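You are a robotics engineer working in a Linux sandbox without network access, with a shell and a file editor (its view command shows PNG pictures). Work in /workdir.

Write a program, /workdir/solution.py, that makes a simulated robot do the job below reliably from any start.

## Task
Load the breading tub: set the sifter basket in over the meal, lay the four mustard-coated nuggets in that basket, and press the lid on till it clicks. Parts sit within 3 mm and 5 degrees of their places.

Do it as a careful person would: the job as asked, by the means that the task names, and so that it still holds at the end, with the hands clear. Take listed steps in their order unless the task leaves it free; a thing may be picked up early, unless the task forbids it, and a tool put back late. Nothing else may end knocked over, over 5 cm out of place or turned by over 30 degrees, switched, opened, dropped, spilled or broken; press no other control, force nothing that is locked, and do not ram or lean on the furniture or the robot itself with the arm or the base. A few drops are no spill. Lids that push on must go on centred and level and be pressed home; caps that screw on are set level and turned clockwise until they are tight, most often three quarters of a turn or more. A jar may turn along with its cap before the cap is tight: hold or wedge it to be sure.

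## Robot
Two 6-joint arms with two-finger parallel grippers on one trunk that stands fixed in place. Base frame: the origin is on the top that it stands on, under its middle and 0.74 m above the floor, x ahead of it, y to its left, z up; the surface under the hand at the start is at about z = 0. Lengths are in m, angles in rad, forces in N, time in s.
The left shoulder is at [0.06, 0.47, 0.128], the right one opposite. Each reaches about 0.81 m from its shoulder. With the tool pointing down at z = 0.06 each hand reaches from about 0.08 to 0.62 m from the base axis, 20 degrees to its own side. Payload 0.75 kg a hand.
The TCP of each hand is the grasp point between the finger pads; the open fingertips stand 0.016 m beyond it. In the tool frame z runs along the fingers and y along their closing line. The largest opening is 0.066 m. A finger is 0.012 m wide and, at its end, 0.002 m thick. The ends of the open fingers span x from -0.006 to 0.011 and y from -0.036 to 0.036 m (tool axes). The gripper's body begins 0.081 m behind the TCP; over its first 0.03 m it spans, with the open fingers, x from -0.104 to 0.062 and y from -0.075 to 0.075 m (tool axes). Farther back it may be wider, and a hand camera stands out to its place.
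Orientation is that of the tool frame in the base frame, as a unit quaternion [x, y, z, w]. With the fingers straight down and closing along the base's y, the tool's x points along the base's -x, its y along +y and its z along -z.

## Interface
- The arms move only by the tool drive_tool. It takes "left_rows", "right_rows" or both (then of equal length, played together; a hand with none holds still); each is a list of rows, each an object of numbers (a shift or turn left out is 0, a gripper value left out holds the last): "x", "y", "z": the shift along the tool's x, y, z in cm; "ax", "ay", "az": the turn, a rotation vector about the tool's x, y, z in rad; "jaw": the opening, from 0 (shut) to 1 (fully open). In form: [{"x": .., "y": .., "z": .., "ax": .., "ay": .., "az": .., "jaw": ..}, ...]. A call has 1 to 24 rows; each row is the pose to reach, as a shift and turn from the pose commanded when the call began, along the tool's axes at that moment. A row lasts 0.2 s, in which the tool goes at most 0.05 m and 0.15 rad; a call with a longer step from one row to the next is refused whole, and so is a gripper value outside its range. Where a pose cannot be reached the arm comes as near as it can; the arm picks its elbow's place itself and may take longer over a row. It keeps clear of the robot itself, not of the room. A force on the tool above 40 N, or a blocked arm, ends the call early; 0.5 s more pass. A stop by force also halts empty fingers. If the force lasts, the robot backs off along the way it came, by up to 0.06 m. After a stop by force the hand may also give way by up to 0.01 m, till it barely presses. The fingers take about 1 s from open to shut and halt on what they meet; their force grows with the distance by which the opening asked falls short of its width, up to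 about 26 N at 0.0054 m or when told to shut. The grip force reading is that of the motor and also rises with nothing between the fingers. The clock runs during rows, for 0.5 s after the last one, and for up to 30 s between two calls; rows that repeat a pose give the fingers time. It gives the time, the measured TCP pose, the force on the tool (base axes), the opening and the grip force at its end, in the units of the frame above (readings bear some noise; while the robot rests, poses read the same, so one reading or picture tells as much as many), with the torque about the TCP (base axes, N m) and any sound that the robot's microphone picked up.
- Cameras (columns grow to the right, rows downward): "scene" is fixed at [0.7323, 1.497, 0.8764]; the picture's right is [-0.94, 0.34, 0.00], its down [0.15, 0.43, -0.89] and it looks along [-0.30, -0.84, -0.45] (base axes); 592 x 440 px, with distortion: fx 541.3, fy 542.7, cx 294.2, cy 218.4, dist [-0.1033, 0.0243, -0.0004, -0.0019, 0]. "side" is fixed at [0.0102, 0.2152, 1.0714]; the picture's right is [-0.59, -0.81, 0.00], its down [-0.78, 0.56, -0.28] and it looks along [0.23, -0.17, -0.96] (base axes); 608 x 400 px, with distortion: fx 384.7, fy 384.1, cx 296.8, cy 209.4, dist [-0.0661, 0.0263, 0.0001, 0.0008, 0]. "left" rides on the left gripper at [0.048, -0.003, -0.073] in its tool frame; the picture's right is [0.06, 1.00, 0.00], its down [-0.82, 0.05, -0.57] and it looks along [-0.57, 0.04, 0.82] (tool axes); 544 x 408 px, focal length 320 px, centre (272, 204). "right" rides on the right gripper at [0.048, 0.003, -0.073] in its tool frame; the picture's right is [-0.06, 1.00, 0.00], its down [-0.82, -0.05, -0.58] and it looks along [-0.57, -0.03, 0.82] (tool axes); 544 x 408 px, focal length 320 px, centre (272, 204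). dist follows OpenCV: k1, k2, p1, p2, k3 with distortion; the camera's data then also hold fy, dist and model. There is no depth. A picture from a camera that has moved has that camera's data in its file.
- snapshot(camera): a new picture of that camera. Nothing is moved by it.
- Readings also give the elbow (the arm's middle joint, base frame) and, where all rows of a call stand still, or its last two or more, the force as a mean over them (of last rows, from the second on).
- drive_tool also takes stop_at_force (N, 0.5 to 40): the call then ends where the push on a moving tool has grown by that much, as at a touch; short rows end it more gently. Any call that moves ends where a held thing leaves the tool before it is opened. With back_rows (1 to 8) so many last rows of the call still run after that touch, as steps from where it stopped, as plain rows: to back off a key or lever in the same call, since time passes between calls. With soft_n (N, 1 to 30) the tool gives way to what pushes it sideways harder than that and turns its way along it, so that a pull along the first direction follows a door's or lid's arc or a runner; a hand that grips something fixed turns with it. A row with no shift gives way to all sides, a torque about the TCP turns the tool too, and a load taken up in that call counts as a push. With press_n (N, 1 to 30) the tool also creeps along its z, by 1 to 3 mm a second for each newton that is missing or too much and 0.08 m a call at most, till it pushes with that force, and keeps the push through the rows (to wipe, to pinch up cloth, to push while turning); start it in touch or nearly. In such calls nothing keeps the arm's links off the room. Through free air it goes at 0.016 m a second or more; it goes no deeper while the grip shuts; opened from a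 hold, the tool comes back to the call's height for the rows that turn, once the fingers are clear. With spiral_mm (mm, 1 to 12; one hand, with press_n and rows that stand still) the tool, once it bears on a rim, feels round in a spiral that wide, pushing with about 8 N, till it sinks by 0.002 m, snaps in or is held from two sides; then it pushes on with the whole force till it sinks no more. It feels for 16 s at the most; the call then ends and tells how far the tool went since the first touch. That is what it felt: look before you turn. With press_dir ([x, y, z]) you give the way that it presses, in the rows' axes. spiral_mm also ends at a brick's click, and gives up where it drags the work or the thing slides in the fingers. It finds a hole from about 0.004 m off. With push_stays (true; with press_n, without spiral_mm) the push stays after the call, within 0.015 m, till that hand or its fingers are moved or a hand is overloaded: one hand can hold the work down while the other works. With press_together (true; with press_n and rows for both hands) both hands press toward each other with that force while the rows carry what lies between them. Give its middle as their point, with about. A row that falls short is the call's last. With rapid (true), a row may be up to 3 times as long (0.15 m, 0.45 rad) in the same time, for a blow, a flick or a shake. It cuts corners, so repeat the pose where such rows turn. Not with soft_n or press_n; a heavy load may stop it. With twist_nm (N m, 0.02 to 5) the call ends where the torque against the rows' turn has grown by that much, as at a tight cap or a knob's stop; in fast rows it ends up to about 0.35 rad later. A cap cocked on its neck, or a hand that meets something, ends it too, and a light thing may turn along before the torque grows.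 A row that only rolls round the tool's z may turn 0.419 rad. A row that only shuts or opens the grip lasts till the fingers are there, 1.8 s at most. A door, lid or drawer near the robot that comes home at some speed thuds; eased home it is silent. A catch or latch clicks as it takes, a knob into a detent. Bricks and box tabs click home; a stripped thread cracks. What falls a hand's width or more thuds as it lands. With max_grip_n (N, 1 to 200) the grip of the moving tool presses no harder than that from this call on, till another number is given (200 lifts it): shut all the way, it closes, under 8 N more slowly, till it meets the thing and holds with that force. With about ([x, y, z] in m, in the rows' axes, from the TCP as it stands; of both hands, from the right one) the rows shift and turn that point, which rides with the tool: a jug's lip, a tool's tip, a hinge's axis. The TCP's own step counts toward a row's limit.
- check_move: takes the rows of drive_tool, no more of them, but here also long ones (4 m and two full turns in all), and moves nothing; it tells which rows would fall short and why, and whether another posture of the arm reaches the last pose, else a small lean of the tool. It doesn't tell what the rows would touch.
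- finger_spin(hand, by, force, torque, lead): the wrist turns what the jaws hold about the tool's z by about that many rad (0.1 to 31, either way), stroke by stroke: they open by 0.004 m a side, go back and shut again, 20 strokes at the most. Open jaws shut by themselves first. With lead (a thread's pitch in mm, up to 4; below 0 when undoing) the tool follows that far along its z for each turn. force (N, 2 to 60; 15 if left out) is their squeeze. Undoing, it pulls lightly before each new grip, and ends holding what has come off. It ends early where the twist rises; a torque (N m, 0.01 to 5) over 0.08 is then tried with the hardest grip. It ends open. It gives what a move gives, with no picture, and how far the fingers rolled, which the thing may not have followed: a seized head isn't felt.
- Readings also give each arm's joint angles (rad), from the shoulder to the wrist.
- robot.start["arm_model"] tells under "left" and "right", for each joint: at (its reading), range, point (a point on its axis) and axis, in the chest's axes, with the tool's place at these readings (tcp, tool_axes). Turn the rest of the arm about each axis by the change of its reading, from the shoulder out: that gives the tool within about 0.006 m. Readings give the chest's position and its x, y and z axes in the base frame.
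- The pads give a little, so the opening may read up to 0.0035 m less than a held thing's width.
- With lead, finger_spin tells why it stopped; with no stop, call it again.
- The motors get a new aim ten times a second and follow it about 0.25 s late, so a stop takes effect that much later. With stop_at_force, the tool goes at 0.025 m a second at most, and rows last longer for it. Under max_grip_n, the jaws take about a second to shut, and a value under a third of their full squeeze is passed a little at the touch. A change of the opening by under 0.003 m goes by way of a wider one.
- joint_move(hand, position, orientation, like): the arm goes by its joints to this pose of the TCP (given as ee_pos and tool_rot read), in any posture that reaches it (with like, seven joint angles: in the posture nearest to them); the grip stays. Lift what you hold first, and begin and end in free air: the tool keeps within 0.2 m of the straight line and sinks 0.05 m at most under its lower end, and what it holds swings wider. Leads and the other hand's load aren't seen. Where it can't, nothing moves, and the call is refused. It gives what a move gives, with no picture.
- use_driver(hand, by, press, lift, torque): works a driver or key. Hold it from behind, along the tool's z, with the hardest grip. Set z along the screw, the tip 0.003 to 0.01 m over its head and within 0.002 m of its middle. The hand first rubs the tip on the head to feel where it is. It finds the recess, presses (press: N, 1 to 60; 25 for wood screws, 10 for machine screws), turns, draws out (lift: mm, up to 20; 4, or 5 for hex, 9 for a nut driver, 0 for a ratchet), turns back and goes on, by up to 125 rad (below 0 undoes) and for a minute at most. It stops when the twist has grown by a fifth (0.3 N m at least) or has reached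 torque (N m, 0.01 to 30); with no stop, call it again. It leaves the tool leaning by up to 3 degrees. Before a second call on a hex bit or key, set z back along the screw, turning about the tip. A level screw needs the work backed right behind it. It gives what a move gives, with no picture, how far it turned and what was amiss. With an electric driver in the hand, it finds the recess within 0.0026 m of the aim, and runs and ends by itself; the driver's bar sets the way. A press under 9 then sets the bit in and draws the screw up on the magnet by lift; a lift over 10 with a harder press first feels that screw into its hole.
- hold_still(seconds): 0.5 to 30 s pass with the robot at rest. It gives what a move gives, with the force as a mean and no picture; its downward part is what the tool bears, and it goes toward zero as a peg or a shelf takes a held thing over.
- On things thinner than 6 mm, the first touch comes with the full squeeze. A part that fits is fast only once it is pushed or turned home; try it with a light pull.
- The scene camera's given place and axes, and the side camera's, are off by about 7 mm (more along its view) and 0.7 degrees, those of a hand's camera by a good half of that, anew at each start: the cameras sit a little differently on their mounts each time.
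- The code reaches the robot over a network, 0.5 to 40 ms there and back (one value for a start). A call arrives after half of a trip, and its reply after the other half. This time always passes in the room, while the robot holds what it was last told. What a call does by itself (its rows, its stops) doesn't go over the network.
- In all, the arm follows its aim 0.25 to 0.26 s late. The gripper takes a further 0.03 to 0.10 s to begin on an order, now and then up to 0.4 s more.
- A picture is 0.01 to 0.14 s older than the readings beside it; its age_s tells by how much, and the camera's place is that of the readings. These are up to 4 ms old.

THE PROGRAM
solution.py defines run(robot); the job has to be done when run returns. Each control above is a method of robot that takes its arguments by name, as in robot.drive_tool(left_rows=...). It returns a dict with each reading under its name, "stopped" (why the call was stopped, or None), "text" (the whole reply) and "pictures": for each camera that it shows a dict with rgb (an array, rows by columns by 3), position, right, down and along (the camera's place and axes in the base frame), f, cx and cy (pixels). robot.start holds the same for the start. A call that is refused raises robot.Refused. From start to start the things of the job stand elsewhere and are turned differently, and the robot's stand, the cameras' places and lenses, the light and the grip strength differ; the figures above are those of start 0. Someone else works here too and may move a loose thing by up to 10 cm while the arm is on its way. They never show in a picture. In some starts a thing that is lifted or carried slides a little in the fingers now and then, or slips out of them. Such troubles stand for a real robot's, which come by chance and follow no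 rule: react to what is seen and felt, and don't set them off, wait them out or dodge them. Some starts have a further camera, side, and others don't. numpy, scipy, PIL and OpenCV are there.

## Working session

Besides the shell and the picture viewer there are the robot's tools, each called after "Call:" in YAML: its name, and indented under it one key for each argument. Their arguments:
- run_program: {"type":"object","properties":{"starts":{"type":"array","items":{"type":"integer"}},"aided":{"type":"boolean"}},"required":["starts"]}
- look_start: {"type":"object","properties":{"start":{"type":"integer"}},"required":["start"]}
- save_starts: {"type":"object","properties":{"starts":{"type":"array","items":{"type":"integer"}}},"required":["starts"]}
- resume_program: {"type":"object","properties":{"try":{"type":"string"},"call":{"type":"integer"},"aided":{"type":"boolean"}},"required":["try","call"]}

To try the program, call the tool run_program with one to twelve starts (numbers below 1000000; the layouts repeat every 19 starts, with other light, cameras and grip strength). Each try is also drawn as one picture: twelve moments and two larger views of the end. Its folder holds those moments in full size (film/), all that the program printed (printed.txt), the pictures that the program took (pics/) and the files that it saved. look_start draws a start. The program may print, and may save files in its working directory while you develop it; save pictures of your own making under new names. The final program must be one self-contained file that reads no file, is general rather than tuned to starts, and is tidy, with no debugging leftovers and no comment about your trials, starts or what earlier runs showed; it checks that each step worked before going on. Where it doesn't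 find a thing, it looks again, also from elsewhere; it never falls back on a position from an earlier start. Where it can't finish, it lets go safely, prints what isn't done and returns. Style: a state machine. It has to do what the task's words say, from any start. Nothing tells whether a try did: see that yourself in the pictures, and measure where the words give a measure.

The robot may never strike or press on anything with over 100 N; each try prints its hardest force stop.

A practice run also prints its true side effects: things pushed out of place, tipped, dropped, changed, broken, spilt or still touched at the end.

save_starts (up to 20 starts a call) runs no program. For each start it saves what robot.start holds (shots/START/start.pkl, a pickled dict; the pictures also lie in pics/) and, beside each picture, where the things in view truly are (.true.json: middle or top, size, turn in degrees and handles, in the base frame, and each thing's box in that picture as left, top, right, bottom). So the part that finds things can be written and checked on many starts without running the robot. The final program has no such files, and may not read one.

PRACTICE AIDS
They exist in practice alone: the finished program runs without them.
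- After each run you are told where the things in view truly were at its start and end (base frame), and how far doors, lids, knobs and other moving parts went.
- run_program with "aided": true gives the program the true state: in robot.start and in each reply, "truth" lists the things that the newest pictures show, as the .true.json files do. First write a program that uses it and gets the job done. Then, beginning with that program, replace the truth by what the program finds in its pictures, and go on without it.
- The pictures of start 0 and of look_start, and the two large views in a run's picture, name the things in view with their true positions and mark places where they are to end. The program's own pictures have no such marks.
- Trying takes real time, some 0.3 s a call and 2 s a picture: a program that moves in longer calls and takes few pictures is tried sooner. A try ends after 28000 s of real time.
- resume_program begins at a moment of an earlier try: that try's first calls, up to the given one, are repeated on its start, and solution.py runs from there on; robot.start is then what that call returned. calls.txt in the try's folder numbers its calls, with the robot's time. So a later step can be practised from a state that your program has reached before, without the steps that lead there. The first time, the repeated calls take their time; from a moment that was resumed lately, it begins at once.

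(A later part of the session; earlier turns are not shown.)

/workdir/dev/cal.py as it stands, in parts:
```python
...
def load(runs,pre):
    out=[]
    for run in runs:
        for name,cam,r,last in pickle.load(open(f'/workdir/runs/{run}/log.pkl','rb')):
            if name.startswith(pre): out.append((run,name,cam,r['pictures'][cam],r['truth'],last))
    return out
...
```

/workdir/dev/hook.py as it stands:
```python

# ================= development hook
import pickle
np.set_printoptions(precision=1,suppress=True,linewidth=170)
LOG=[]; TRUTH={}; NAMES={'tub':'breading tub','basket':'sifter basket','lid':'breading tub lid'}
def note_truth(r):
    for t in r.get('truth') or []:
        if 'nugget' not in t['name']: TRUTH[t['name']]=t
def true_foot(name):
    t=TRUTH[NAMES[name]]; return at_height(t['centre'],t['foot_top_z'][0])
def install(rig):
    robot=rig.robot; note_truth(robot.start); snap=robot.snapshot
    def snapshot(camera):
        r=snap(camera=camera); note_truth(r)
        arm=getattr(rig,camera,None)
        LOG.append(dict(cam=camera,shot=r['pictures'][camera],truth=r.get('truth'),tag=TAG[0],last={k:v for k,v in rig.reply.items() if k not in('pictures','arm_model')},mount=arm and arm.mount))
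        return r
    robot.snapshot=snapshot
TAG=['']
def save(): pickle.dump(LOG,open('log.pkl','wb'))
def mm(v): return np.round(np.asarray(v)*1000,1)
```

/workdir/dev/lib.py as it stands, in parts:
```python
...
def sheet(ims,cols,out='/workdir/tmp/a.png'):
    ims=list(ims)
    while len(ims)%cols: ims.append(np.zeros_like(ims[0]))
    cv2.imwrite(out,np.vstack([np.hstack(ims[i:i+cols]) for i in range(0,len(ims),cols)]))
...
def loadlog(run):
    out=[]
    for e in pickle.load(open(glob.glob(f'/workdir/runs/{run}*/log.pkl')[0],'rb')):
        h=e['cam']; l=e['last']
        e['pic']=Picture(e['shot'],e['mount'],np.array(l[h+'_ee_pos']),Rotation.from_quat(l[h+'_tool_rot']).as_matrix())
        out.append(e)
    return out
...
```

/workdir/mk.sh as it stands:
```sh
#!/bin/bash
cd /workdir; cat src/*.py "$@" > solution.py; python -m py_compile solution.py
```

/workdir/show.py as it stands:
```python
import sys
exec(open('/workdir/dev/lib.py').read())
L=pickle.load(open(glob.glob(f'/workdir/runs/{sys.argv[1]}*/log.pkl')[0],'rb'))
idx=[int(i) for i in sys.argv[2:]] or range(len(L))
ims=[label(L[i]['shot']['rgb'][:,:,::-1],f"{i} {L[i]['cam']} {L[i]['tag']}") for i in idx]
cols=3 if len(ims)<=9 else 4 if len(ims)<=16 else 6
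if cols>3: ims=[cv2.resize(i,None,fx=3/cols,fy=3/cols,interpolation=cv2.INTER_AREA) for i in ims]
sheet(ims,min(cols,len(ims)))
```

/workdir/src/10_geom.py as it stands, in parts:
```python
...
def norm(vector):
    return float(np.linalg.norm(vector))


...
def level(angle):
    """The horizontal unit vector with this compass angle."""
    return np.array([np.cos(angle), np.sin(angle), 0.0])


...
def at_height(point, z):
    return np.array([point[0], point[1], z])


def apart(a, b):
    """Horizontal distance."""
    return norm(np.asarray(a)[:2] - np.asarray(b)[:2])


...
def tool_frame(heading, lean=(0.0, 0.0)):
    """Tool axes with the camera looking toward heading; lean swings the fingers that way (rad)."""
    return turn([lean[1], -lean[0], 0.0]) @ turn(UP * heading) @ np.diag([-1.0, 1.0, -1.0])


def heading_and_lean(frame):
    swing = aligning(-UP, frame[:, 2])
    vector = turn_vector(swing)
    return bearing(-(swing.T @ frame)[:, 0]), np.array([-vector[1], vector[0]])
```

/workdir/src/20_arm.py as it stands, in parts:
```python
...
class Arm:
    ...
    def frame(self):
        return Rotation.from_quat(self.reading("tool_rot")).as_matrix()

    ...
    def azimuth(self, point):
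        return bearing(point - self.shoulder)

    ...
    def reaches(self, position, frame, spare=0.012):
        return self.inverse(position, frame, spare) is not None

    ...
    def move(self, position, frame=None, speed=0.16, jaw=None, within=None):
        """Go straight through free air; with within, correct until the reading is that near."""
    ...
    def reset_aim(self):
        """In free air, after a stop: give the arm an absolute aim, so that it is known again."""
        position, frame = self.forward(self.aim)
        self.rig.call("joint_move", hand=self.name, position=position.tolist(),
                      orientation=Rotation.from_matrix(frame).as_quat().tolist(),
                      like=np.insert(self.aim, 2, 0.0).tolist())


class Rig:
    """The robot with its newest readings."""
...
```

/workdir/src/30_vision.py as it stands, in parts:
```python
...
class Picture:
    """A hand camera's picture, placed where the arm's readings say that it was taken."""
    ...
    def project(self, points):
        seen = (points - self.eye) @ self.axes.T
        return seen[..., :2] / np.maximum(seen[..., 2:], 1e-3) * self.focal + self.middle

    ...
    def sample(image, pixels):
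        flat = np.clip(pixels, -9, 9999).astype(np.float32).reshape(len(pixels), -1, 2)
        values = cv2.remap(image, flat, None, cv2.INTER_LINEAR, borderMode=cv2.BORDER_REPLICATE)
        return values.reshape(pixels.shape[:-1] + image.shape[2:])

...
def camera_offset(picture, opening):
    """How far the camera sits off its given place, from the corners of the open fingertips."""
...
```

```bash
cd /workdir; cat > dev/n0.py <<'E'
exec(open('/workdir/dev/lib.py').read())
def truth(s):
    T={}
    for f in glob.glob(f'/workdir/shots/{s}/pics/*.true.json'):
        j=json.load(open(f)); j=j['things'] if isinstance(j,dict) else j
        for t in j: T[(t['name'],tuple(t['centre']))]=t
    return list(T.values())
def sd_dish(p,d,half=.105,r=.02):
    a=np.radians(d['yaw']); v=p[...,:2]-np.array(d['centre'][:2]); u=np.abs(v@np.array([[np.cos(a),-np.sin(a)],[np.sin(a),np.cos(a)]]))-(half-r)
    return np.linalg.norm(np.maximum(u,0),axis=-1)+np.minimum(u.max(-1),0)-r
if __name__=='__main__':
  for s in range(19):
    T=truth(s); g=lambda n:[t for t in T if n in t['name']]
    tub=[t for t in T if t['name']=='breading tub'][0]; d=g('dish')[0]; lf=g('leaflet')[0]
    print(s,'tub',tub['centre'][:2],'DL %.3f DR %.3f'%(apart(tub['centre'],[.06,.47]),apart(tub['centre'],[.06,-.47])),'leaf',lf['centre'][:2],lf['yaw'],lf['size'][:2])
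    for n in g('nugget'):
        c=np.array(n['centre']); a=np.radians(n['yaw']); w=level(a); l=level(a+np.pi/2)
        F=np.array([c+sg*w*.021+k*l*.007 for sg in(1,-1) for k in(1,-1)])
        sd=sd_dish(F,d); 
        oth=min(apart(c,m['centre']) for m in g('nugget') if m is not n)
        print('    ',n['centre'],int(n['yaw']+90),'dishC %.0f'%(sd_dish(c,d)*1000),'fing %.0f'%((sd.min() if c[2]<.013 else -sd.max())*1000),'tub %.0f'%(apart(c,tub['centre'])*1000-90),'tubF %.0f'%(min(apart(f,tub['centre']) for f in F)*1000-90),'oth %.0f'%(oth*1000),'DR %.2f DL %.2f'%(apart(c,[.06,-.47]),apart(c,[.06,.47])))
E
python dev/n0.py
```

```text
0 tub [0.305, -0.096] DL 0.617 DR 0.447 leaf [0.602, -0.128] -96.0 [0.42, 0.193]
     [0.331, -0.294, 0.016] 190 dishC -44 fing 22 tub 110 tubF 89 oth 102 DR 0.32 DL 0.81
     [0.178, -0.312, 0.011] 5 dishC 72 fing 63 tub 161 tubF 139 oth 154 DR 0.20 DL 0.79
     [0.43, -0.318, 0.016] -57 dishC -30 fing 9 tub 165 tubF 157 oth 102 DR 0.40 DL 0.87
     [0.323, -0.421, 0.016] 31 dishC -39 fing 17 tub 235 tubF 214 oth 127 DR 0.27 DL 0.93
1 tub [0.355, 0.016] DL 0.541 DR 0.569 leaf [0.601, -0.009] -89.0 [0.42, 0.193]
     [0.224, -0.234, 0.011] 208 dishC 26 fing 10 tub 192 tubF 175 oth 174 DR 0.29 DL 0.72
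     [0.491, -0.277, 0.011] 122 dishC 31 fing 9 tub 233 tubF 224 oth 126 DR 0.47 DL 0.86
     [0.394, -0.196, 0.016] 92 dishC -46 fing 38 tub 126 tubF 117 oth 75 DR 0.43 DL 0.75
     [0.401, -0.121, 0.011] -2 dishC 29 fing 8 tub 55 tubF 32 oth 75 DR 0.49 DL 0.68
2 tub [0.314, -0.112] DL 0.635 DR 0.439 leaf [0.617, 0.039] -88.0 [0.42, 0.193]
     [0.229, -0.341, 0.011] 85 dishC 21 fing -1 tub 154 tubF 143 oth 110 DR 0.21 DL 0.83
     [0.448, -0.525, 0.011] -64 dishC 65 fing 53 tub 344 tubF 335 oth 170 DR 0.39 DL 1.07
     [0.332, -0.302, 0.016] 30 dishC -52 fing 30 tub 101 tubF 79 oth 98 DR 0.32 DL 0.82
     [0.333, -0.4, 0.016] 266 dishC -60 fing 52 tub 199 tubF 190 oth 98 DR 0.28 DL 0.91
3 tub [0.386, -0.116] DL 0.671 DR 0.481 leaf [0.615, -0.095] -90.0 [0.42, 0.193]
     [0.29, -0.283, 0.016] 148 dishC -33 fing 11 tub 103 tubF 81 oth 78 DR 0.30 DL 0.79
     [0.294, -0.361, 0.016] 90 dishC -44 fing 23 tub 172 tubF 158 oth 78 DR 0.26 DL 0.86
     [0.383, -0.487, 0.011] 97 dishC 27 fing 17 tub 281 tubF 272 oth 154 DR 0.32 DL 1.01
     [0.475, -0.284, 0.011] 262 dishC 15 fing -7 tub 100 tubF 83 oth 185 DR 0.45 DL 0.86
4 tub [0.208, -0.096] DL 0.585 DR 0.402 leaf [0.617, -0.083] -89.0 [0.42, 0.193]
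     [0.346, -0.402, 0.016] -12 dishC -58 fing 36 tub 246 tubF 225 oth 149 DR 0.29 DL 0.92
     [0.49, -0.365, 0.011] 216 dishC 30 fing 12 tub 300 tubF 278 oth 149 DR 0.44 DL 0.94
     [0.458, -0.096, 0.011] 93 dishC 155 fing 146 tub 160 tubF 139 oth 271 DR 0.55 DL 0.69
     [0.221, -0.297, 0.011] 17 dishC 29 fing 16 tub 111 tubF 89 oth 163 DR 0.24 DL 0.78
5 tub [0.355, -0.095] DL 0.637 DR 0.477 leaf [0.599, -0.118] -90.0 [0.42, 0.193]
     [0.326, -0.225, 0.011] 163 dishC 25 fing 3 tub 43 tubF 22 oth 100 DR 0.36 DL 0.74
     [0.502, -0.506, 0.011] -77 dishC 71 fing 55 tub 346 tubF 338 oth 191 DR 0.44 DL 1.07
     [0.291, -0.319, 0.016] 131 dishC -41 fing 21 tub 143 tubF 122 oth 100 DR 0.28 DL 0.82
     [0.311, -0.501, 0.011] -70 dishC 41 fing 27 tub 318 tubF 303 oth 183 DR 0.25 DL 1.00
6 tub [0.309, -0.083] DL 0.606 DR 0.460 leaf [0.552, 0.058] -90.0 [0.42, 0.193]
     [0.153, 0.033, 0.011] 75 dishC 242 fing 226 tub 104 tubF 82 oth 333 DR 0.51 DL 0.45
     [0.236, -0.29, 0.016] 140 dishC -36 fing 17 tub 129 tubF 107 oth 79 DR 0.25 DL 0.78
     [0.309, -0.261, 0.016] 106 dishC -61 fing 48 tub 88 tubF 76 oth 79 DR 0.33 DL 0.77
     [0.178, -0.388, 0.011] 107 dishC 22 fing -0 tub 242 tubF 223 oth 114 DR 0.14 DL 0.87
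7 tub [0.351, 0.019] DL 0.537 DR 0.569 leaf [0.601, 0.097] -97.0 [0.42, 0.193]
     [0.348, -0.208, 0.016] 122 dishC -58 fing 41 tub 137 tubF 120 oth 144 DR 0.39 DL 0.74
     [0.15, -0.121, 0.011] 136 dishC 110 fing 97 tub 155 tubF 133 oth 215 DR 0.36 DL 0.60
     [0.235, -0.319, 0.011] -85 dishC 15 fing -7 tub 267 tubF 253 oth 158 DR 0.23 DL 0.81
     [0.49, -0.232, 0.011] -90 dishC 30 fing 9 tub 197 tubF 181 oth 144 DR 0.49 DL 0.82
8 tub [0.275, -0.061] DL 0.573 DR 0.462 leaf [0.558, -0.047] -89.0 [0.42, 0.193]
     [0.12, -0.236, 0.011] 165 dishC 80 fing 68 tub 144 tubF 122 oth 239 DR 0.24 DL 0.71
     [0.359, -0.248, 0.016] -2 dishC -48 fing 27 tub 115 tubF 93 oth 116 DR 0.37 DL 0.78
     [0.442, -0.329, 0.011] 104 dishC 32 fing 10 tub 226 tubF 213 oth 116 DR 0.41 DL 0.89
     [0.334, -0.471, 0.011] 18 dishC 61 fing 39 tub 324 tubF 302 oth 178 DR 0.27 DL 0.98
9 tub [0.299, -0.031] DL 0.555 DR 0.500 leaf [0.602, 0.017] -90.0 [0.42, 0.193]
     [0.495, -0.28, 0.011] 126 dishC 35 fing 14 tub 227 tubF 220 oth 164 DR 0.47 DL 0.87
     [0.365, -0.38, 0.016] 184 dishC -30 fing 9 tub 265 tubF 244 oth 164 DR 0.32 DL 0.90
     [0.26, -0.178, 0.011] 29 dishC 23 fing 1 tub 62 tubF 42 oth 143 DR 0.35 DL 0.68
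     [0.202, -0.309, 0.011] 255 dishC 48 fing 26 tub 204 tubF 197 oth 143 DR 0.21 DL 0.79
10 tub [0.397, -0.022] DL 0.596 DR 0.561 leaf [0.61, -0.026] -90.0 [0.42, 0.193]
     [0.36, -0.359, 0.016] 55 dishC -51 fing 33 tub 249 tubF 233 oth 79 DR 0.32 DL 0.88
     [0.281, -0.354, 0.016] 106 dishC -31 fing 9 tub 262 tubF 244 oth 79 DR 0.25 DL 0.85
     [0.181, -0.319, 0.011] 226 dishC 69 fing 49 tub 277 tubF 268 oth 106 DR 0.19 DL 0.80
     [0.499, -0.348, 0.011] 74 dishC 39 fing 17 tub 252 tubF 234 oth 139 DR 0.46 DL 0.93
11 tub [0.191, -0.105] DL 0.590 DR 0.388 leaf [0.607, -0.123] -87.0 [0.42, 0.193]
     [0.443, -0.201, 0.011] -40 dishC 49 fing 28 tub 180 tubF 167 oth 133 DR 0.47 DL 0.77
     [0.19, -0.353, 0.011] 224 dishC 60 fing 40 tub 158 tubF 138 oth 295 DR 0.17 DL 0.83
     [0.413, -0.071, 0.011] 254 dishC 179 fing 166 tub 135 tubF 113 oth 133 DR 0.53 DL 0.65
     [0.493, -0.403, 0.011] 179 dishC 33 fing 26 tub 334 tubF 315 oth 208 DR 0.44 DL 0.97
12 tub [0.232, -0.132] DL 0.626 DR 0.379 leaf [0.561, -0.103] -85.0 [0.42, 0.193]
     [0.451, -0.376, 0.011] -3 dishC 41 fing 33 tub 238 tubF 218 oth 201 DR 0.40 DL 0.93
     [0.312, -0.531, 0.011] -48 dishC 71 fing 52 tub 317 tubF 300 oth 208 DR 0.26 DL 1.03
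     [0.376, -0.19, 0.011] 83 dishC 60 fing 51 tub 65 tubF 43 oth 201 DR 0.42 DL 0.73
     [0.175, -0.354, 0.011] 55 dishC 25 fing 4 tub 139 tubF 126 oth 224 DR 0.16 DL 0.83
13 tub [0.264, 0.024] DL 0.490 DR 0.534 leaf [0.607, -0.099] -89.0 [0.42, 0.193]
     [0.283, -0.108, 0.011] 10 dishC 42 fing 20 tub 43 tubF 22 oth 196 DR 0.43 DL 0.62
     [0.221, -0.324, 0.011] 249 dishC 29 fing 7 tub 261 tubF 249 oth 121 DR 0.22 DL 0.81
     [0.411, 0.04, 0.011] 14 dishC 190 fing 168 tub 58 tubF 50 oth 196 DR 0.62 DL 0.56
     [0.325, -0.386, 0.011] 149 dishC 26 fing 4 tub 325 tubF 304 oth 121 DR 0.28 DL 0.90
14 tub [0.254, -0.102] DL 0.604 DR 0.416 leaf [0.612, -0.12] -91.0 [0.42, 0.193]
     [0.295, -0.286, 0.016] 211 dishC -36 fing 14 tub 99 tubF 76 oth 139 DR 0.30 DL 0.79
     [0.419, -0.532, 0.011] 132 dishC 72 fing 53 tub 371 tubF 357 oth 144 DR 0.36 DL 1.06
     [0.453, -0.203, 0.011] 178 dishC 48 fing 27 tub 133 tubF 119 oth 178 DR 0.48 DL 0.78
     [0.326, -0.422, 0.016] -49 dishC -38 fing 19 tub 238 tubF 222 oth 139 DR 0.27 DL 0.93
15 tub [0.332, -0.094] DL 0.626 DR 0.464 leaf [0.566, -0.086] -92.0 [0.42, 0.193]
     [0.153, -0.056, 0.011] 205 dishC 204 fing 183 tub 93 tubF 75 oth 279 DR 0.42 DL 0.53
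     [0.3, -0.293, 0.016] -21 dishC -43 fing 21 tub 112 tubF 90 oth 173 DR 0.30 DL 0.80
     [0.447, -0.385, 0.011] 262 dishC 37 fing 15 tub 223 tubF 207 oth 173 DR 0.40 DL 0.94
     [0.179, -0.447, 0.011] -85 dishC 22 fing 1 tub 295 tubF 279 oth 196 DR 0.12 DL 0.92
16 tub [0.271, -0.066] DL 0.576 DR 0.456 leaf [0.567, -0.014] -88.0 [0.42, 0.193]
     [0.265, -0.263, 0.016] 8 dishC -63 fing 41 tub 107 tubF 85 oth 83 DR 0.29 DL 0.76
     [0.38, -0.442, 0.011] 16 dishC 32 fing 10 tub 301 tubF 281 oth 135 DR 0.32 DL 0.97
     [0.288, -0.343, 0.016] 40 dishC -67 fing 46 tub 188 tubF 167 oth 83 DR 0.26 DL 0.84
     [0.171, -0.233, 0.011] 184 dishC 29 fing 21 tub 105 tubF 84 oth 99 DR 0.26 DL 0.71
17 tub [0.257, -0.101] DL 0.604 DR 0.418 leaf [0.612, -0.042] -95.0 [0.42, 0.193]
     [0.405, -0.383, 0.016] 174 dishC -53 fing 44 tub 228 tubF 207 oth 80 DR 0.36 DL 0.92
     [0.469, -0.473, 0.011] 247 dishC 18 fing -3 tub 338 tubF 317 oth 92 DR 0.41 DL 1.03
     [0.3, -0.348, 0.016] 185 dishC -52 fing 43 tub 161 tubF 139 oth 111 DR 0.27 DL 0.85
     [0.485, -0.382, 0.011] 180 dishC 27 fing 20 tub 272 tubF 251 oth 80 DR 0.43 DL 0.95
18 tub [0.313, -0.029] DL 0.559 DR 0.508 leaf [0.555, 0.015] -87.0 [0.42, 0.193]
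     [0.177, -0.283, 0.011] -87 dishC 23 fing 2 tub 198 tubF 182 oth 133 DR 0.22 DL 0.76
     [0.181, -0.15, 0.011] 260 dishC 24 fing 2 tub 89 tubF 71 oth 133 DR 0.34 DL 0.63
     [0.367, -0.233, 0.016] 90 dishC -43 fing 22 tub 121 tubF 110 oth 98 DR 0.39 DL 0.77
     [0.443, -0.295, 0.011] 124 dishC 33 fing 12 tub 206 tubF 197 oth 98 DR 0.42 DL 0.86
```

```bash
cd /workdir; cat > dev/f1.py <<'E'
exec(open('/workdir/dev/lib.py').read())
L=loadlog('008'); ims=[]
for i in (2,3):
    e=L[i]; pic=e['pic']; w=e['last']['left_width']
    xs=np.arange(-.05,.05,.00015); zs=np.arange(-.085,.025,.00015)
    X,Z=np.meshgrid(xs,zs); P=pic.tcp+np.stack([X,0*X+w/2,Z],-1)@pic.frame.T
    im=pic.sample((255*(pic.rgb/255.)**.45).astype('uint8'),pic.project(P))[:,:,::-1].copy()
    for k in range(-5,6): cv2.line(im,(int((k*.01+.05)/.00015),0),(int((k*.01+.05)/.00015),999),(0,255*(k==0),255),1)
    for k in range(-8,3): cv2.line(im,(0,int((k*.01+.085)/.00015)),(999,int((k*.01+.085)/.00015)),(0,255*(k==0),255),1)
    ims.append(im)
e=[e for e in L if e['tag']=='watch basket'][-1]
c=cv2.resize((255*(e['pic'].rgb[100:400,180:455,::-1]/255.)**.5).astype('uint8'),ims[0].shape[1::-1],interpolation=cv2.INTER_CUBIC)
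sheet(ims+[c],3)
E
python dev/f1.py
```

```text
(no output)
```

View /workdir/tmp/a.png

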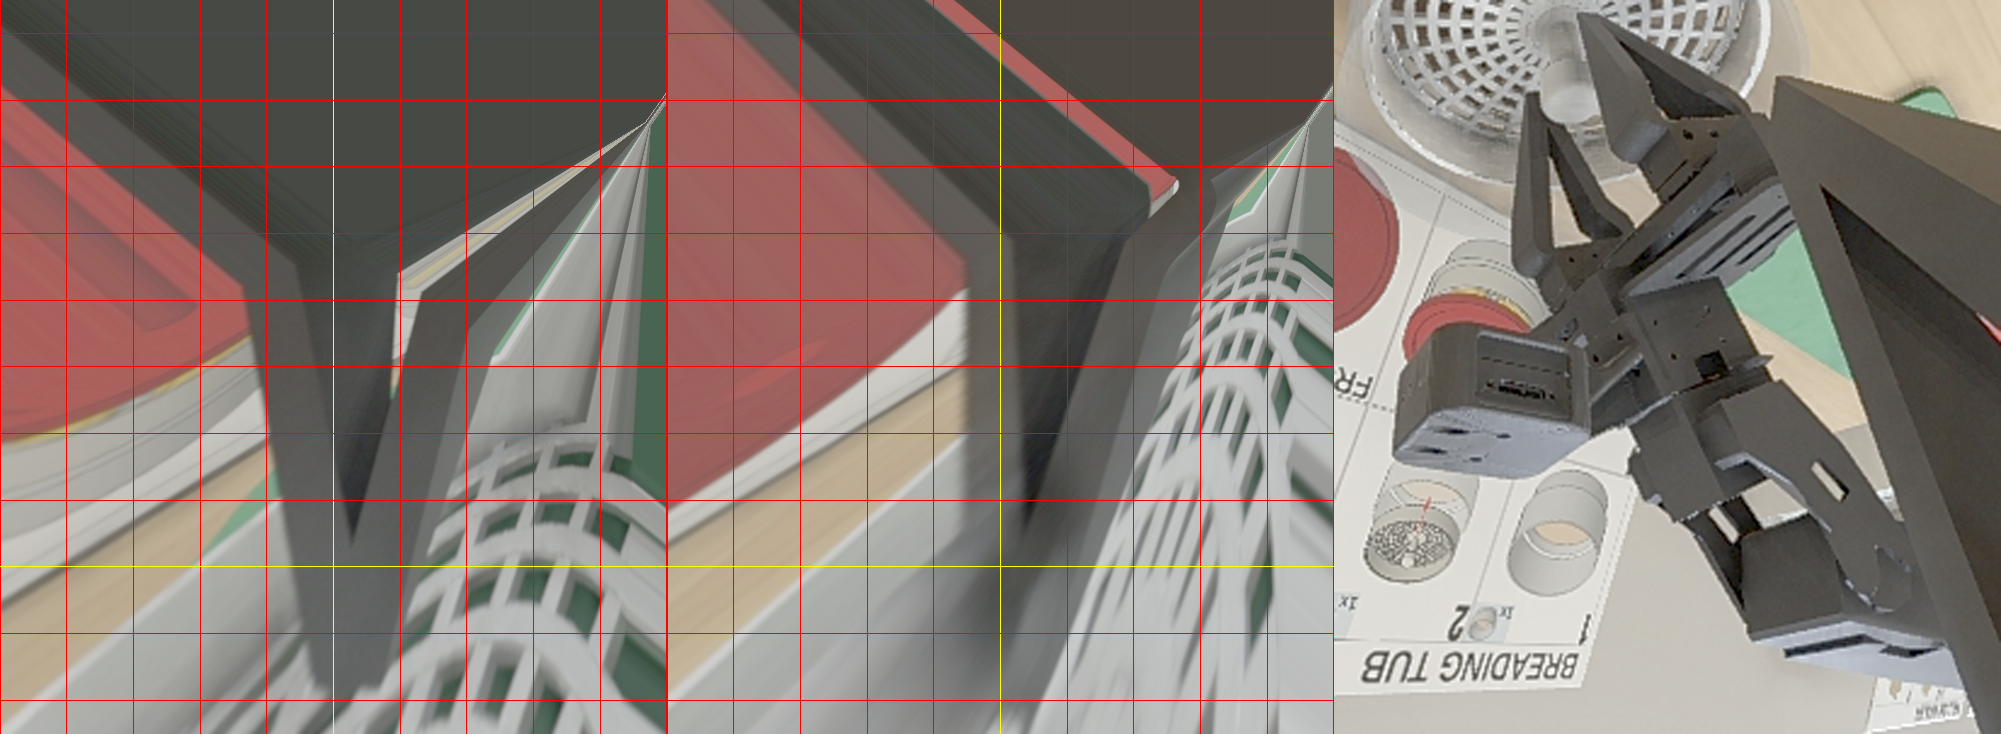

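```bash
cd /workdir; cat > dev/e4.py <<'E'
CAMERA = np.array([0.048, 0.0, -0.073])
def look(arm):
    return Picture(arm.rig.robot.snapshot(camera=arm.name)["pictures"][arm.name], arm.mount, arm.position, arm.frame)
def leaning(heading, lean): return tool_frame(heading, lean*level(heading)[:2])
def run(robot):
    rig=Rig(robot); install(rig)
    try: body(rig)
    finally: save()
def body(rig):
    robot=rig.robot
    for a in rig.arms:
        a.mount=camera_offset(Picture(robot.start['pictures'][a.name],np.zeros(3),a.position,a.frame),a.width); a.reset_aim()
    L,R=rig.arms
    for eye,h,lean in (((.2,.3,.4),0,-.1),((.2,.3,.4),0,.25)):
        f=leaning(h,lean); L.move(np.array(eye)-f@CAMERA,f); TAG[0]='survey'; look(L)
    for eye,h,lean in (((.22,-.08,.38),.3,-.3),((.22,-.08,.38),.3,.05),((.22,-.08,.38),.3,.4),((.24,-.36,.38),0,.4),((.24,-.36,.38),0,.05),((.24,-.36,.38),0,-.3)):
        f=leaning(h,lean)
        if not R.reaches(np.array(eye)-f@CAMERA,f): print('skip',eye,lean); continue
        R.move(np.array(eye)-f@CAMERA,f); TAG[0]='survey'; look(R)
    N={tuple(t['centre']):t for e in LOG for t in e['truth'] if 'nugget' in t['name']}
    for c,t in N.items():
        c=np.array(c); a=np.radians(t['yaw']+90)
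        hs=sorted((a,a+np.pi),key=lambda h: np.cos(h) if c[0]>.4 else -np.cos(h-R.azimuth(c)))
        for h in hs:
            f=tool_frame(h)
            if all(R.reaches(at_height(c,z),f) for z in (.06,.15)): break
        else: print('skip',c); continue
        R.move(at_height(c,.15),f); TAG[0]='hover'; look(R)
        if apart(c,true_foot('tub'))>.15 and c[0]<.51:
            R.move(at_height(c,.062),f); TAG[0]='close'; look(R); R.move(at_height(c,.15),f)
E
./mk.sh dev/hook.py dev/e4.py
```

```text
(no output)
```

Call:
run_program:
  starts: [19,21,22,25,29,33,35,36]
  aided: true

```text
start 19: the program ran to its end; ended at 46 s after 41 calls; force stops 0; side effects: none; picture: runs/009_start19/film.png
truly, at the start (base frame, m): breading tub middle [0.305, -0.096, 0.046], turned -123.0 degrees; sifter basket middle [0.321, 0.143, 0.032], turned 89.0 degrees; mustard-coated catfish nugget middle [0.331, -0.294, 0.016], turned 100.0 degrees; mustard-coated catfish nugget middle [0.178, -0.312, 0.011], turned -85.0 degrees; mustard-coated catfish nugget middle [0.43, -0.318, 0.016], turned -147.0 degrees; mustard-coated catfish nugget middle [0.323, -0.421, 0.016], turned -59.0 degrees; breading tub lid middle [0.302, 0.38, 0.028], turned -88.0 degrees; green drying board middle [0.355, 0.258, 0.004], turned -88.0 degrees; breading tub leaflet middle [0.602, -0.127, 0.133], turned -96.0 degrees; square glass dish middle [0.355, -0.355, 0.014], turned -90.0 degrees
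truly, at the end (base frame, m): breading tub middle [0.305, -0.096, 0.046], turned -123.0 degrees; sifter basket middle [0.321, 0.143, 0.032], turned 89.0 degrees; mustard-coated catfish nugget middle [0.331, -0.294, 0.016], turned 100.0 degrees; mustard-coated catfish nugget middle [0.178, -0.312, 0.011], turned -85.0 degrees; mustard-coated catfish nugget middle [0.43, -0.318, 0.016], turned -147.0 degrees; mustard-coated catfish nugget middle [0.323, -0.421, 0.016], turned -59.0 degrees; breading tub lid middle [0.302, 0.38, 0.028], turned -88.0 degrees; square glass dish middle [0.355, -0.355, 0.014], turned -90.0 degrees; green drying board middle [0.355, 0.258, 0.004], turned -88.0 degrees; breading tub leaflet middle [0.602, -0.127, 0.133], turned -96.0 degrees
skip (0.22, -0.08, 0.38) -0.3

start 21: the program ran to its end; ended at 48 s after 42 calls; force stops 0; side effects: none; picture: runs/009_start21/film.png
truly, at the start (base frame, m): breading tub middle [0.314, -0.112, 0.046], turned 70.0 degrees; sifter basket middle [0.291, 0.158, 0.032], turned 10.0 degrees; mustard-coated catfish nugget middle [0.228, -0.341, 0.011], turned -5.0 degrees; mustard-coated catfish nugget middle [0.447, -0.525, 0.011], turned -154.0 degrees; mustard-coated catfish nugget middle [0.332, -0.302, 0.016], turned -61.0 degrees; mustard-coated catfish nugget middle [0.333, -0.4, 0.016], turned 176.0 degrees; breading tub lid middle [0.311, 0.404, 0.027], turned 104.0 degrees; green drying board middle [0.373, 0.244, 0.004], turned -87.0 degrees; breading tub leaflet middle [0.617, 0.039, 0.133], turned -88.0 degrees; square glass dish middle [0.355, -0.355, 0.014], turned -90.0 degrees
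truly, at the end (base frame, m): breading tub middle [0.314, -0.112, 0.046], turned 70.0 degrees; sifter basket middle [0.291, 0.158, 0.032], turned 10.0 degrees; mustard-coated catfish nugget middle [0.228, -0.341, 0.011], turned -5.0 degrees; mustard-coated catfish nugget middle [0.447, -0.525, 0.011], turned -154.0 degrees; mustard-coated catfish nugget middle [0.332, -0.302, 0.016], turned -61.0 degrees; mustard-coated catfish nugget middle [0.333, -0.4, 0.016], turned 176.0 degrees; breading tub lid middle [0.311, 0.404, 0.027], turned 104.0 degrees; square glass dish middle [0.355, -0.355, 0.014], turned -90.0 degrees; green drying board middle [0.373, 0.244, 0.004], turned -87.0 degrees
skip (0.22, -0.08, 0.38) -0.3

start 22: the program ran to its end; ended at 53 s after 44 calls; force stops 0; side effects: none; picture: runs/009_start22/film.png
truly, at the start (base frame, m): breading tub middle [0.386, -0.116, 0.046], turned 73.0 degrees; sifter basket middle [0.363, 0.121, 0.032], turned 164.0 degrees; mustard-coated catfish nugget middle [0.29, -0.283, 0.016], turned 58.0 degrees; mustard-coated catfish nugget middle [0.294, -0.361, 0.016], turned 0.0 degrees; mustard-coated catfish nugget middle [0.383, -0.486, 0.011], turned 7.0 degrees; mustard-coated catfish nugget middle [0.475, -0.284, 0.011], turned 172.0 degrees; breading tub lid middle [0.312, 0.417, 0.026], turned 141.0 degrees; square glass dish middle [0.355, -0.355, 0.014], turned -90.0 degrees; green drying board middle [0.359, 0.241, 0.004], turned -91.0 degrees; breading tub leaflet middle [0.615, -0.095, 0.133], turned -90.0 degrees
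truly, at the end (base frame, m): breading tub middle [0.386, -0.116, 0.046], turned 73.0 degrees; sifter basket middle [0.363, 0.121, 0.032], turned 164.0 degrees; mustard-coated catfish nugget middle [0.29, -0.283, 0.016], turned 58.0 degrees; mustard-coated catfish nugget middle [0.294, -0.361, 0.016], turned 0.0 degrees; mustard-coated catfish nugget middle [0.383, -0.486, 0.011], turned 7.0 degrees; mustard-coated catfish nugget middle [0.475, -0.284, 0.011], turned 172.0 degrees; breading tub lid middle [0.312, 0.417, 0.026], turned 141.0 degrees; square glass dish middle [0.355, -0.355, 0.014], turned -90.0 degrees; breading tub leaflet middle [0.615, -0.095, 0.133], turned -90.0 degrees; green drying board middle [0.359, 0.241, 0.004], turned -91.0 degrees
skip (0.22, -0.08, 0.38) -0.3

start 25: the program crashed; ended at 48 s after 40 calls; force stops 0; side effects: none; picture: runs/009_start25/film.png
truly, at the start (base frame, m): breading tub middle [0.309, -0.082, 0.046], turned 3.0 degrees; sifter basket middle [0.246, 0.191, 0.032], turned -173.0 degrees; mustard-coated catfish nugget middle [0.153, 0.033, 0.011], turned -15.0 degrees; mustard-coated catfish nugget middle [0.236, -0.29, 0.016], turned 50.0 degrees; mustard-coated catfish nugget middle [0.309, -0.261, 0.016], turned 16.0 degrees; mustard-coated catfish nugget middle [0.178, -0.388, 0.011], turned 17.0 degrees; breading tub lid middle [0.285, 0.46, 0.028], turned 61.0 degrees; green drying board middle [0.304, 0.327, 0.004], turned -89.0 degrees; square glass dish middle [0.305, -0.305, 0.014], turned -90.0 degrees; breading tub leaflet middle [0.552, 0.058, 0.133], turned -90.0 degrees
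truly, at the end (base frame, m): breading tub middle [0.309, -0.082, 0.046], turned 3.0 degrees; sifter basket middle [0.246, 0.191, 0.032], turned -173.0 degrees; mustard-coated catfish nugget middle [0.153, 0.033, 0.011], turned -15.0 degrees; mustard-coated catfish nugget middle [0.236, -0.29, 0.016], turned 50.0 degrees; mustard-coated catfish nugget middle [0.309, -0.261, 0.016], turned 16.0 degrees; mustard-coated catfish nugget middle [0.178, -0.388, 0.011], turned 17.0 degrees; breading tub lid middle [0.285, 0.46, 0.028], turned 61.0 degrees; square glass dish middle [0.305, -0.305, 0.014], turned -90.0 degrees; green drying board middle [0.304, 0.327, 0.004], turned -89.0 degrees
skip (0.22, -0.08, 0.38) -0.3
Traceback (most recent call last):
  File "solution.py", line 569, in run
    try: body(rig)
         ~~~~^^^^^
  File "solution.py", line 592, in body
    R.move(at_height(c,.062),f); TAG[0]='close'; look(R); R.move(at_height(c,.15),f)
    ~~~~~~^^^^^^^^^^^^^^^^^^^^^
  File "solution.py", line 235, in move
    raise Setback(f"the {self.name} hand was stopped ({stopped or 'fell short'})")
<run_path>.Setback: the right hand was stopped (fell short)

start 29: the program ran to its end; ended at 48 s after 43 calls; force stops 0; side effects: none; picture: runs/009_start29/film.png
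truly, at the start (base frame, m): breading tub middle [0.397, -0.022, 0.046], turned 84.0 degrees; sifter basket middle [0.394, 0.216, 0.032], turned -107.0 degrees; mustard-coated catfish nugget middle [0.36, -0.359, 0.016], turned -35.0 degrees; mustard-coated catfish nugget middle [0.281, -0.354, 0.016], turned 16.0 degrees; mustard-coated catfish nugget middle [0.181, -0.319, 0.011], turned 136.0 degrees; mustard-coated catfish nugget middle [0.499, -0.348, 0.011], turned -16.0 degrees; breading tub lid middle [0.382, 0.447, 0.028], turned -79.0 degrees; breading tub leaflet middle [0.61, -0.025, 0.133], turned -90.0 degrees; square glass dish middle [0.355, -0.305, 0.014], turned -90.0 degrees; green drying board middle [0.362, 0.303, 0.004], turned -89.0 degrees
truly, at the end (base frame, m): breading tub middle [0.397, -0.022, 0.046], turned 84.0 degrees; sifter basket middle [0.394, 0.216, 0.032], turned -107.0 degrees; mustard-coated catfish nugget middle [0.36, -0.359, 0.016], turned -35.0 degrees; mustard-coated catfish nugget middle [0.281, -0.354, 0.016], turned 16.0 degrees; mustard-coated catfish nugget middle [0.181, -0.319, 0.011], turned 136.0 degrees; mustard-coated catfish nugget middle [0.499, -0.348, 0.011], turned -16.0 degrees; breading tub lid middle [0.382, 0.447, 0.028], turned -79.0 degrees; square glass dish middle [0.355, -0.305, 0.014], turned -90.0 degrees; breading tub leaflet middle [0.61, -0.025, 0.133], turned -90.0 degrees; green drying board middle [0.362, 0.303, 0.004], turned -89.0 degrees
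skip (0.22, -0.08, 0.38) -0.3

start 33: the program ran to its end; ended at 53 s after 44 calls; force stops 0; side effects: none; picture: runs/009_start33/film.png
truly, at the start (base frame, m): breading tub middle [0.254, -0.102, 0.046], turned 154.0 degrees; sifter basket middle [0.379, 0.245, 0.032], turned -90.0 degrees; mustard-coated catfish nugget middle [0.295, -0.286, 0.016], turned 121.0 degrees; mustard-coated catfish nugget middle [0.419, -0.532, 0.011], turned 42.0 degrees; mustard-coated catfish nugget middle [0.453, -0.203, 0.011], turned 88.0 degrees; mustard-coated catfish nugget middle [0.326, -0.422, 0.016], turned -139.0 degrees; breading tub lid middle [0.368, 0.454, 0.028], turned -94.0 degrees; green drying board middle [0.353, 0.264, 0.004], turned -90.0 degrees; square glass dish middle [0.355, -0.355, 0.014], turned -90.0 degrees; breading tub leaflet middle [0.612, -0.12, 0.133], turned -91.0 degrees
truly, at the end (base frame, m): breading tub middle [0.254, -0.102, 0.046], turned 154.0 degrees; sifter basket middle [0.379, 0.245, 0.032], turned -90.0 degrees; mustard-coated catfish nugget middle [0.295, -0.286, 0.016], turned 121.0 degrees; mustard-coated catfish nugget middle [0.419, -0.532, 0.011], turned 42.0 degrees; mustard-coated catfish nugget middle [0.453, -0.203, 0.011], turned 88.0 degrees; mustard-coated catfish nugget middle [0.38, -0.399, 0.016], turned -127.0 degrees; breading tub lid middle [0.368, 0.454, 0.028], turned -94.0 degrees; square glass dish middle [0.355, -0.355, 0.014], turned -90.0 degrees; green drying board middle [0.353, 0.264, 0.004], turned -90.0 degrees; breading tub leaflet middle [0.612, -0.12, 0.133], turned -91.0 degrees
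skip (0.22, -0.08, 0.38) -0.3

start 35: the program ran to its end; ended at 40 s after 37 calls; force stops 0; side effects: none; picture: runs/009_start35/film.png
truly, at the start (base frame, m): breading tub middle [0.271, -0.066, 0.046], turned 173.0 degrees; sifter basket middle [0.224, 0.175, 0.032], turned 17.0 degrees; mustard-coated catfish nugget middle [0.265, -0.263, 0.016], turned -82.0 degrees; mustard-coated catfish nugget middle [0.38, -0.442, 0.011], turned -74.0 degrees; mustard-coated catfish nugget middle [0.288, -0.343, 0.016], turned -50.0 degrees; mustard-coated catfish nugget middle [0.171, -0.233, 0.011], turned 94.0 degrees; breading tub lid middle [0.305, 0.486, 0.028], turned -68.0 degrees; breading tub leaflet middle [0.567, -0.014, 0.133], turned -88.0 degrees; square glass dish middle [0.305, -0.305, 0.014], turned -90.0 degrees; green drying board middle [0.311, 0.324, 0.004], turned -84.0 degrees
truly, at the end (base frame, m): breading tub middle [0.271, -0.066, 0.046], turned 173.0 degrees; sifter basket middle [0.224, 0.175, 0.032], turned 17.0 degrees; mustard-coated catfish nugget middle [0.265, -0.263, 0.016], turned -82.0 degrees; mustard-coated catfish nugget middle [0.38, -0.442, 0.011], turned -74.0 degrees; mustard-coated catfish nugget middle [0.288, -0.343, 0.016], turned -50.0 degrees; mustard-coated catfish nugget middle [0.171, -0.233, 0.011], turned 94.0 degrees; breading tub lid middle [0.305, 0.486, 0.028], turned -68.0 degrees; square glass dish middle [0.305, -0.305, 0.014], turned -90.0 degrees; green drying board middle [0.311, 0.324, 0.004], turned -84.0 degrees
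skip (0.22, -0.08, 0.38) -0.3

start 36: the program ran to its end; ended at 64 s after 49 calls; force stops 0; side effects: none; picture: runs/009_start36/film.png
truly, at the start (base frame, m): breading tub middle [0.257, -0.101, 0.046], turned 12.0 degrees; sifter basket middle [0.318, 0.125, 0.032], turned 8.0 degrees; mustard-coated catfish nugget middle [0.405, -0.383, 0.016], turned 84.0 degrees; mustard-coated catfish nugget middle [0.469, -0.473, 0.011], turned 157.0 degrees; mustard-coated catfish nugget middle [0.3, -0.348, 0.016], turned 95.0 degrees; mustard-coated catfish nugget middle [0.485, -0.382, 0.011], turned 90.0 degrees; breading tub lid middle [0.301, 0.398, 0.028], turned 92.0 degrees; square glass dish middle [0.353, -0.366, 0.014], turned -91.0 degrees; breading tub leaflet middle [0.612, -0.042, 0.133], turned -95.0 degrees; green drying board middle [0.336, 0.267, 0.004], turned -80.0 degrees
truly, at the end (base frame, m): breading tub middle [0.257, -0.101, 0.046], turned 12.0 degrees; sifter basket middle [0.318, 0.125, 0.032], turned 8.0 degrees; mustard-coated catfish nugget middle [0.405, -0.383, 0.016], turned 84.0 degrees; mustard-coated catfish nugget middle [0.469, -0.473, 0.011], turned 157.0 degrees; mustard-coated catfish nugget middle [0.3, -0.348, 0.016], turned 95.0 degrees; mustard-coated catfish nugget middle [0.485, -0.382, 0.011], turned 90.0 degrees; breading tub lid middle [0.301, 0.398, 0.028], turned 92.0 degrees; square glass dish middle [0.353, -0.366, 0.014], turned -91.0 degrees; green drying board middle [0.336, 0.267, 0.004], turned -80.0 degrees; breading tub leaflet middle [0.612, -0.042, 0.133], turned -95.0 degrees
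skip (0.22, -0.08, 0.38) -0.3
```

```bash
cd /workdir; tail -4 runs/009_start25/calls.txt | cut -c1-600; python - <<'E'
exec(open('/workdir/dev/lib.py').read())
L=loadlog('009_start25'); e=L[-1]; print(e['tag'],e['last']['right_ee_pos'],np.degrees(heading_and_lean(e['pic'].frame)[0]),e['last']['right_joint angles'])
E
python show.py 009_start22
```

```text
37 44.5 s drive_tool
38 46.6 s drive_tool
39 46.7 s snapshot
40 47.9 s drive_tool
hover [0.1777, -0.3869, 0.1497] 106.67281506004939 [0.613, -0.723, 0.0, 2.436, 0.0, 1.424, -1.25]
```

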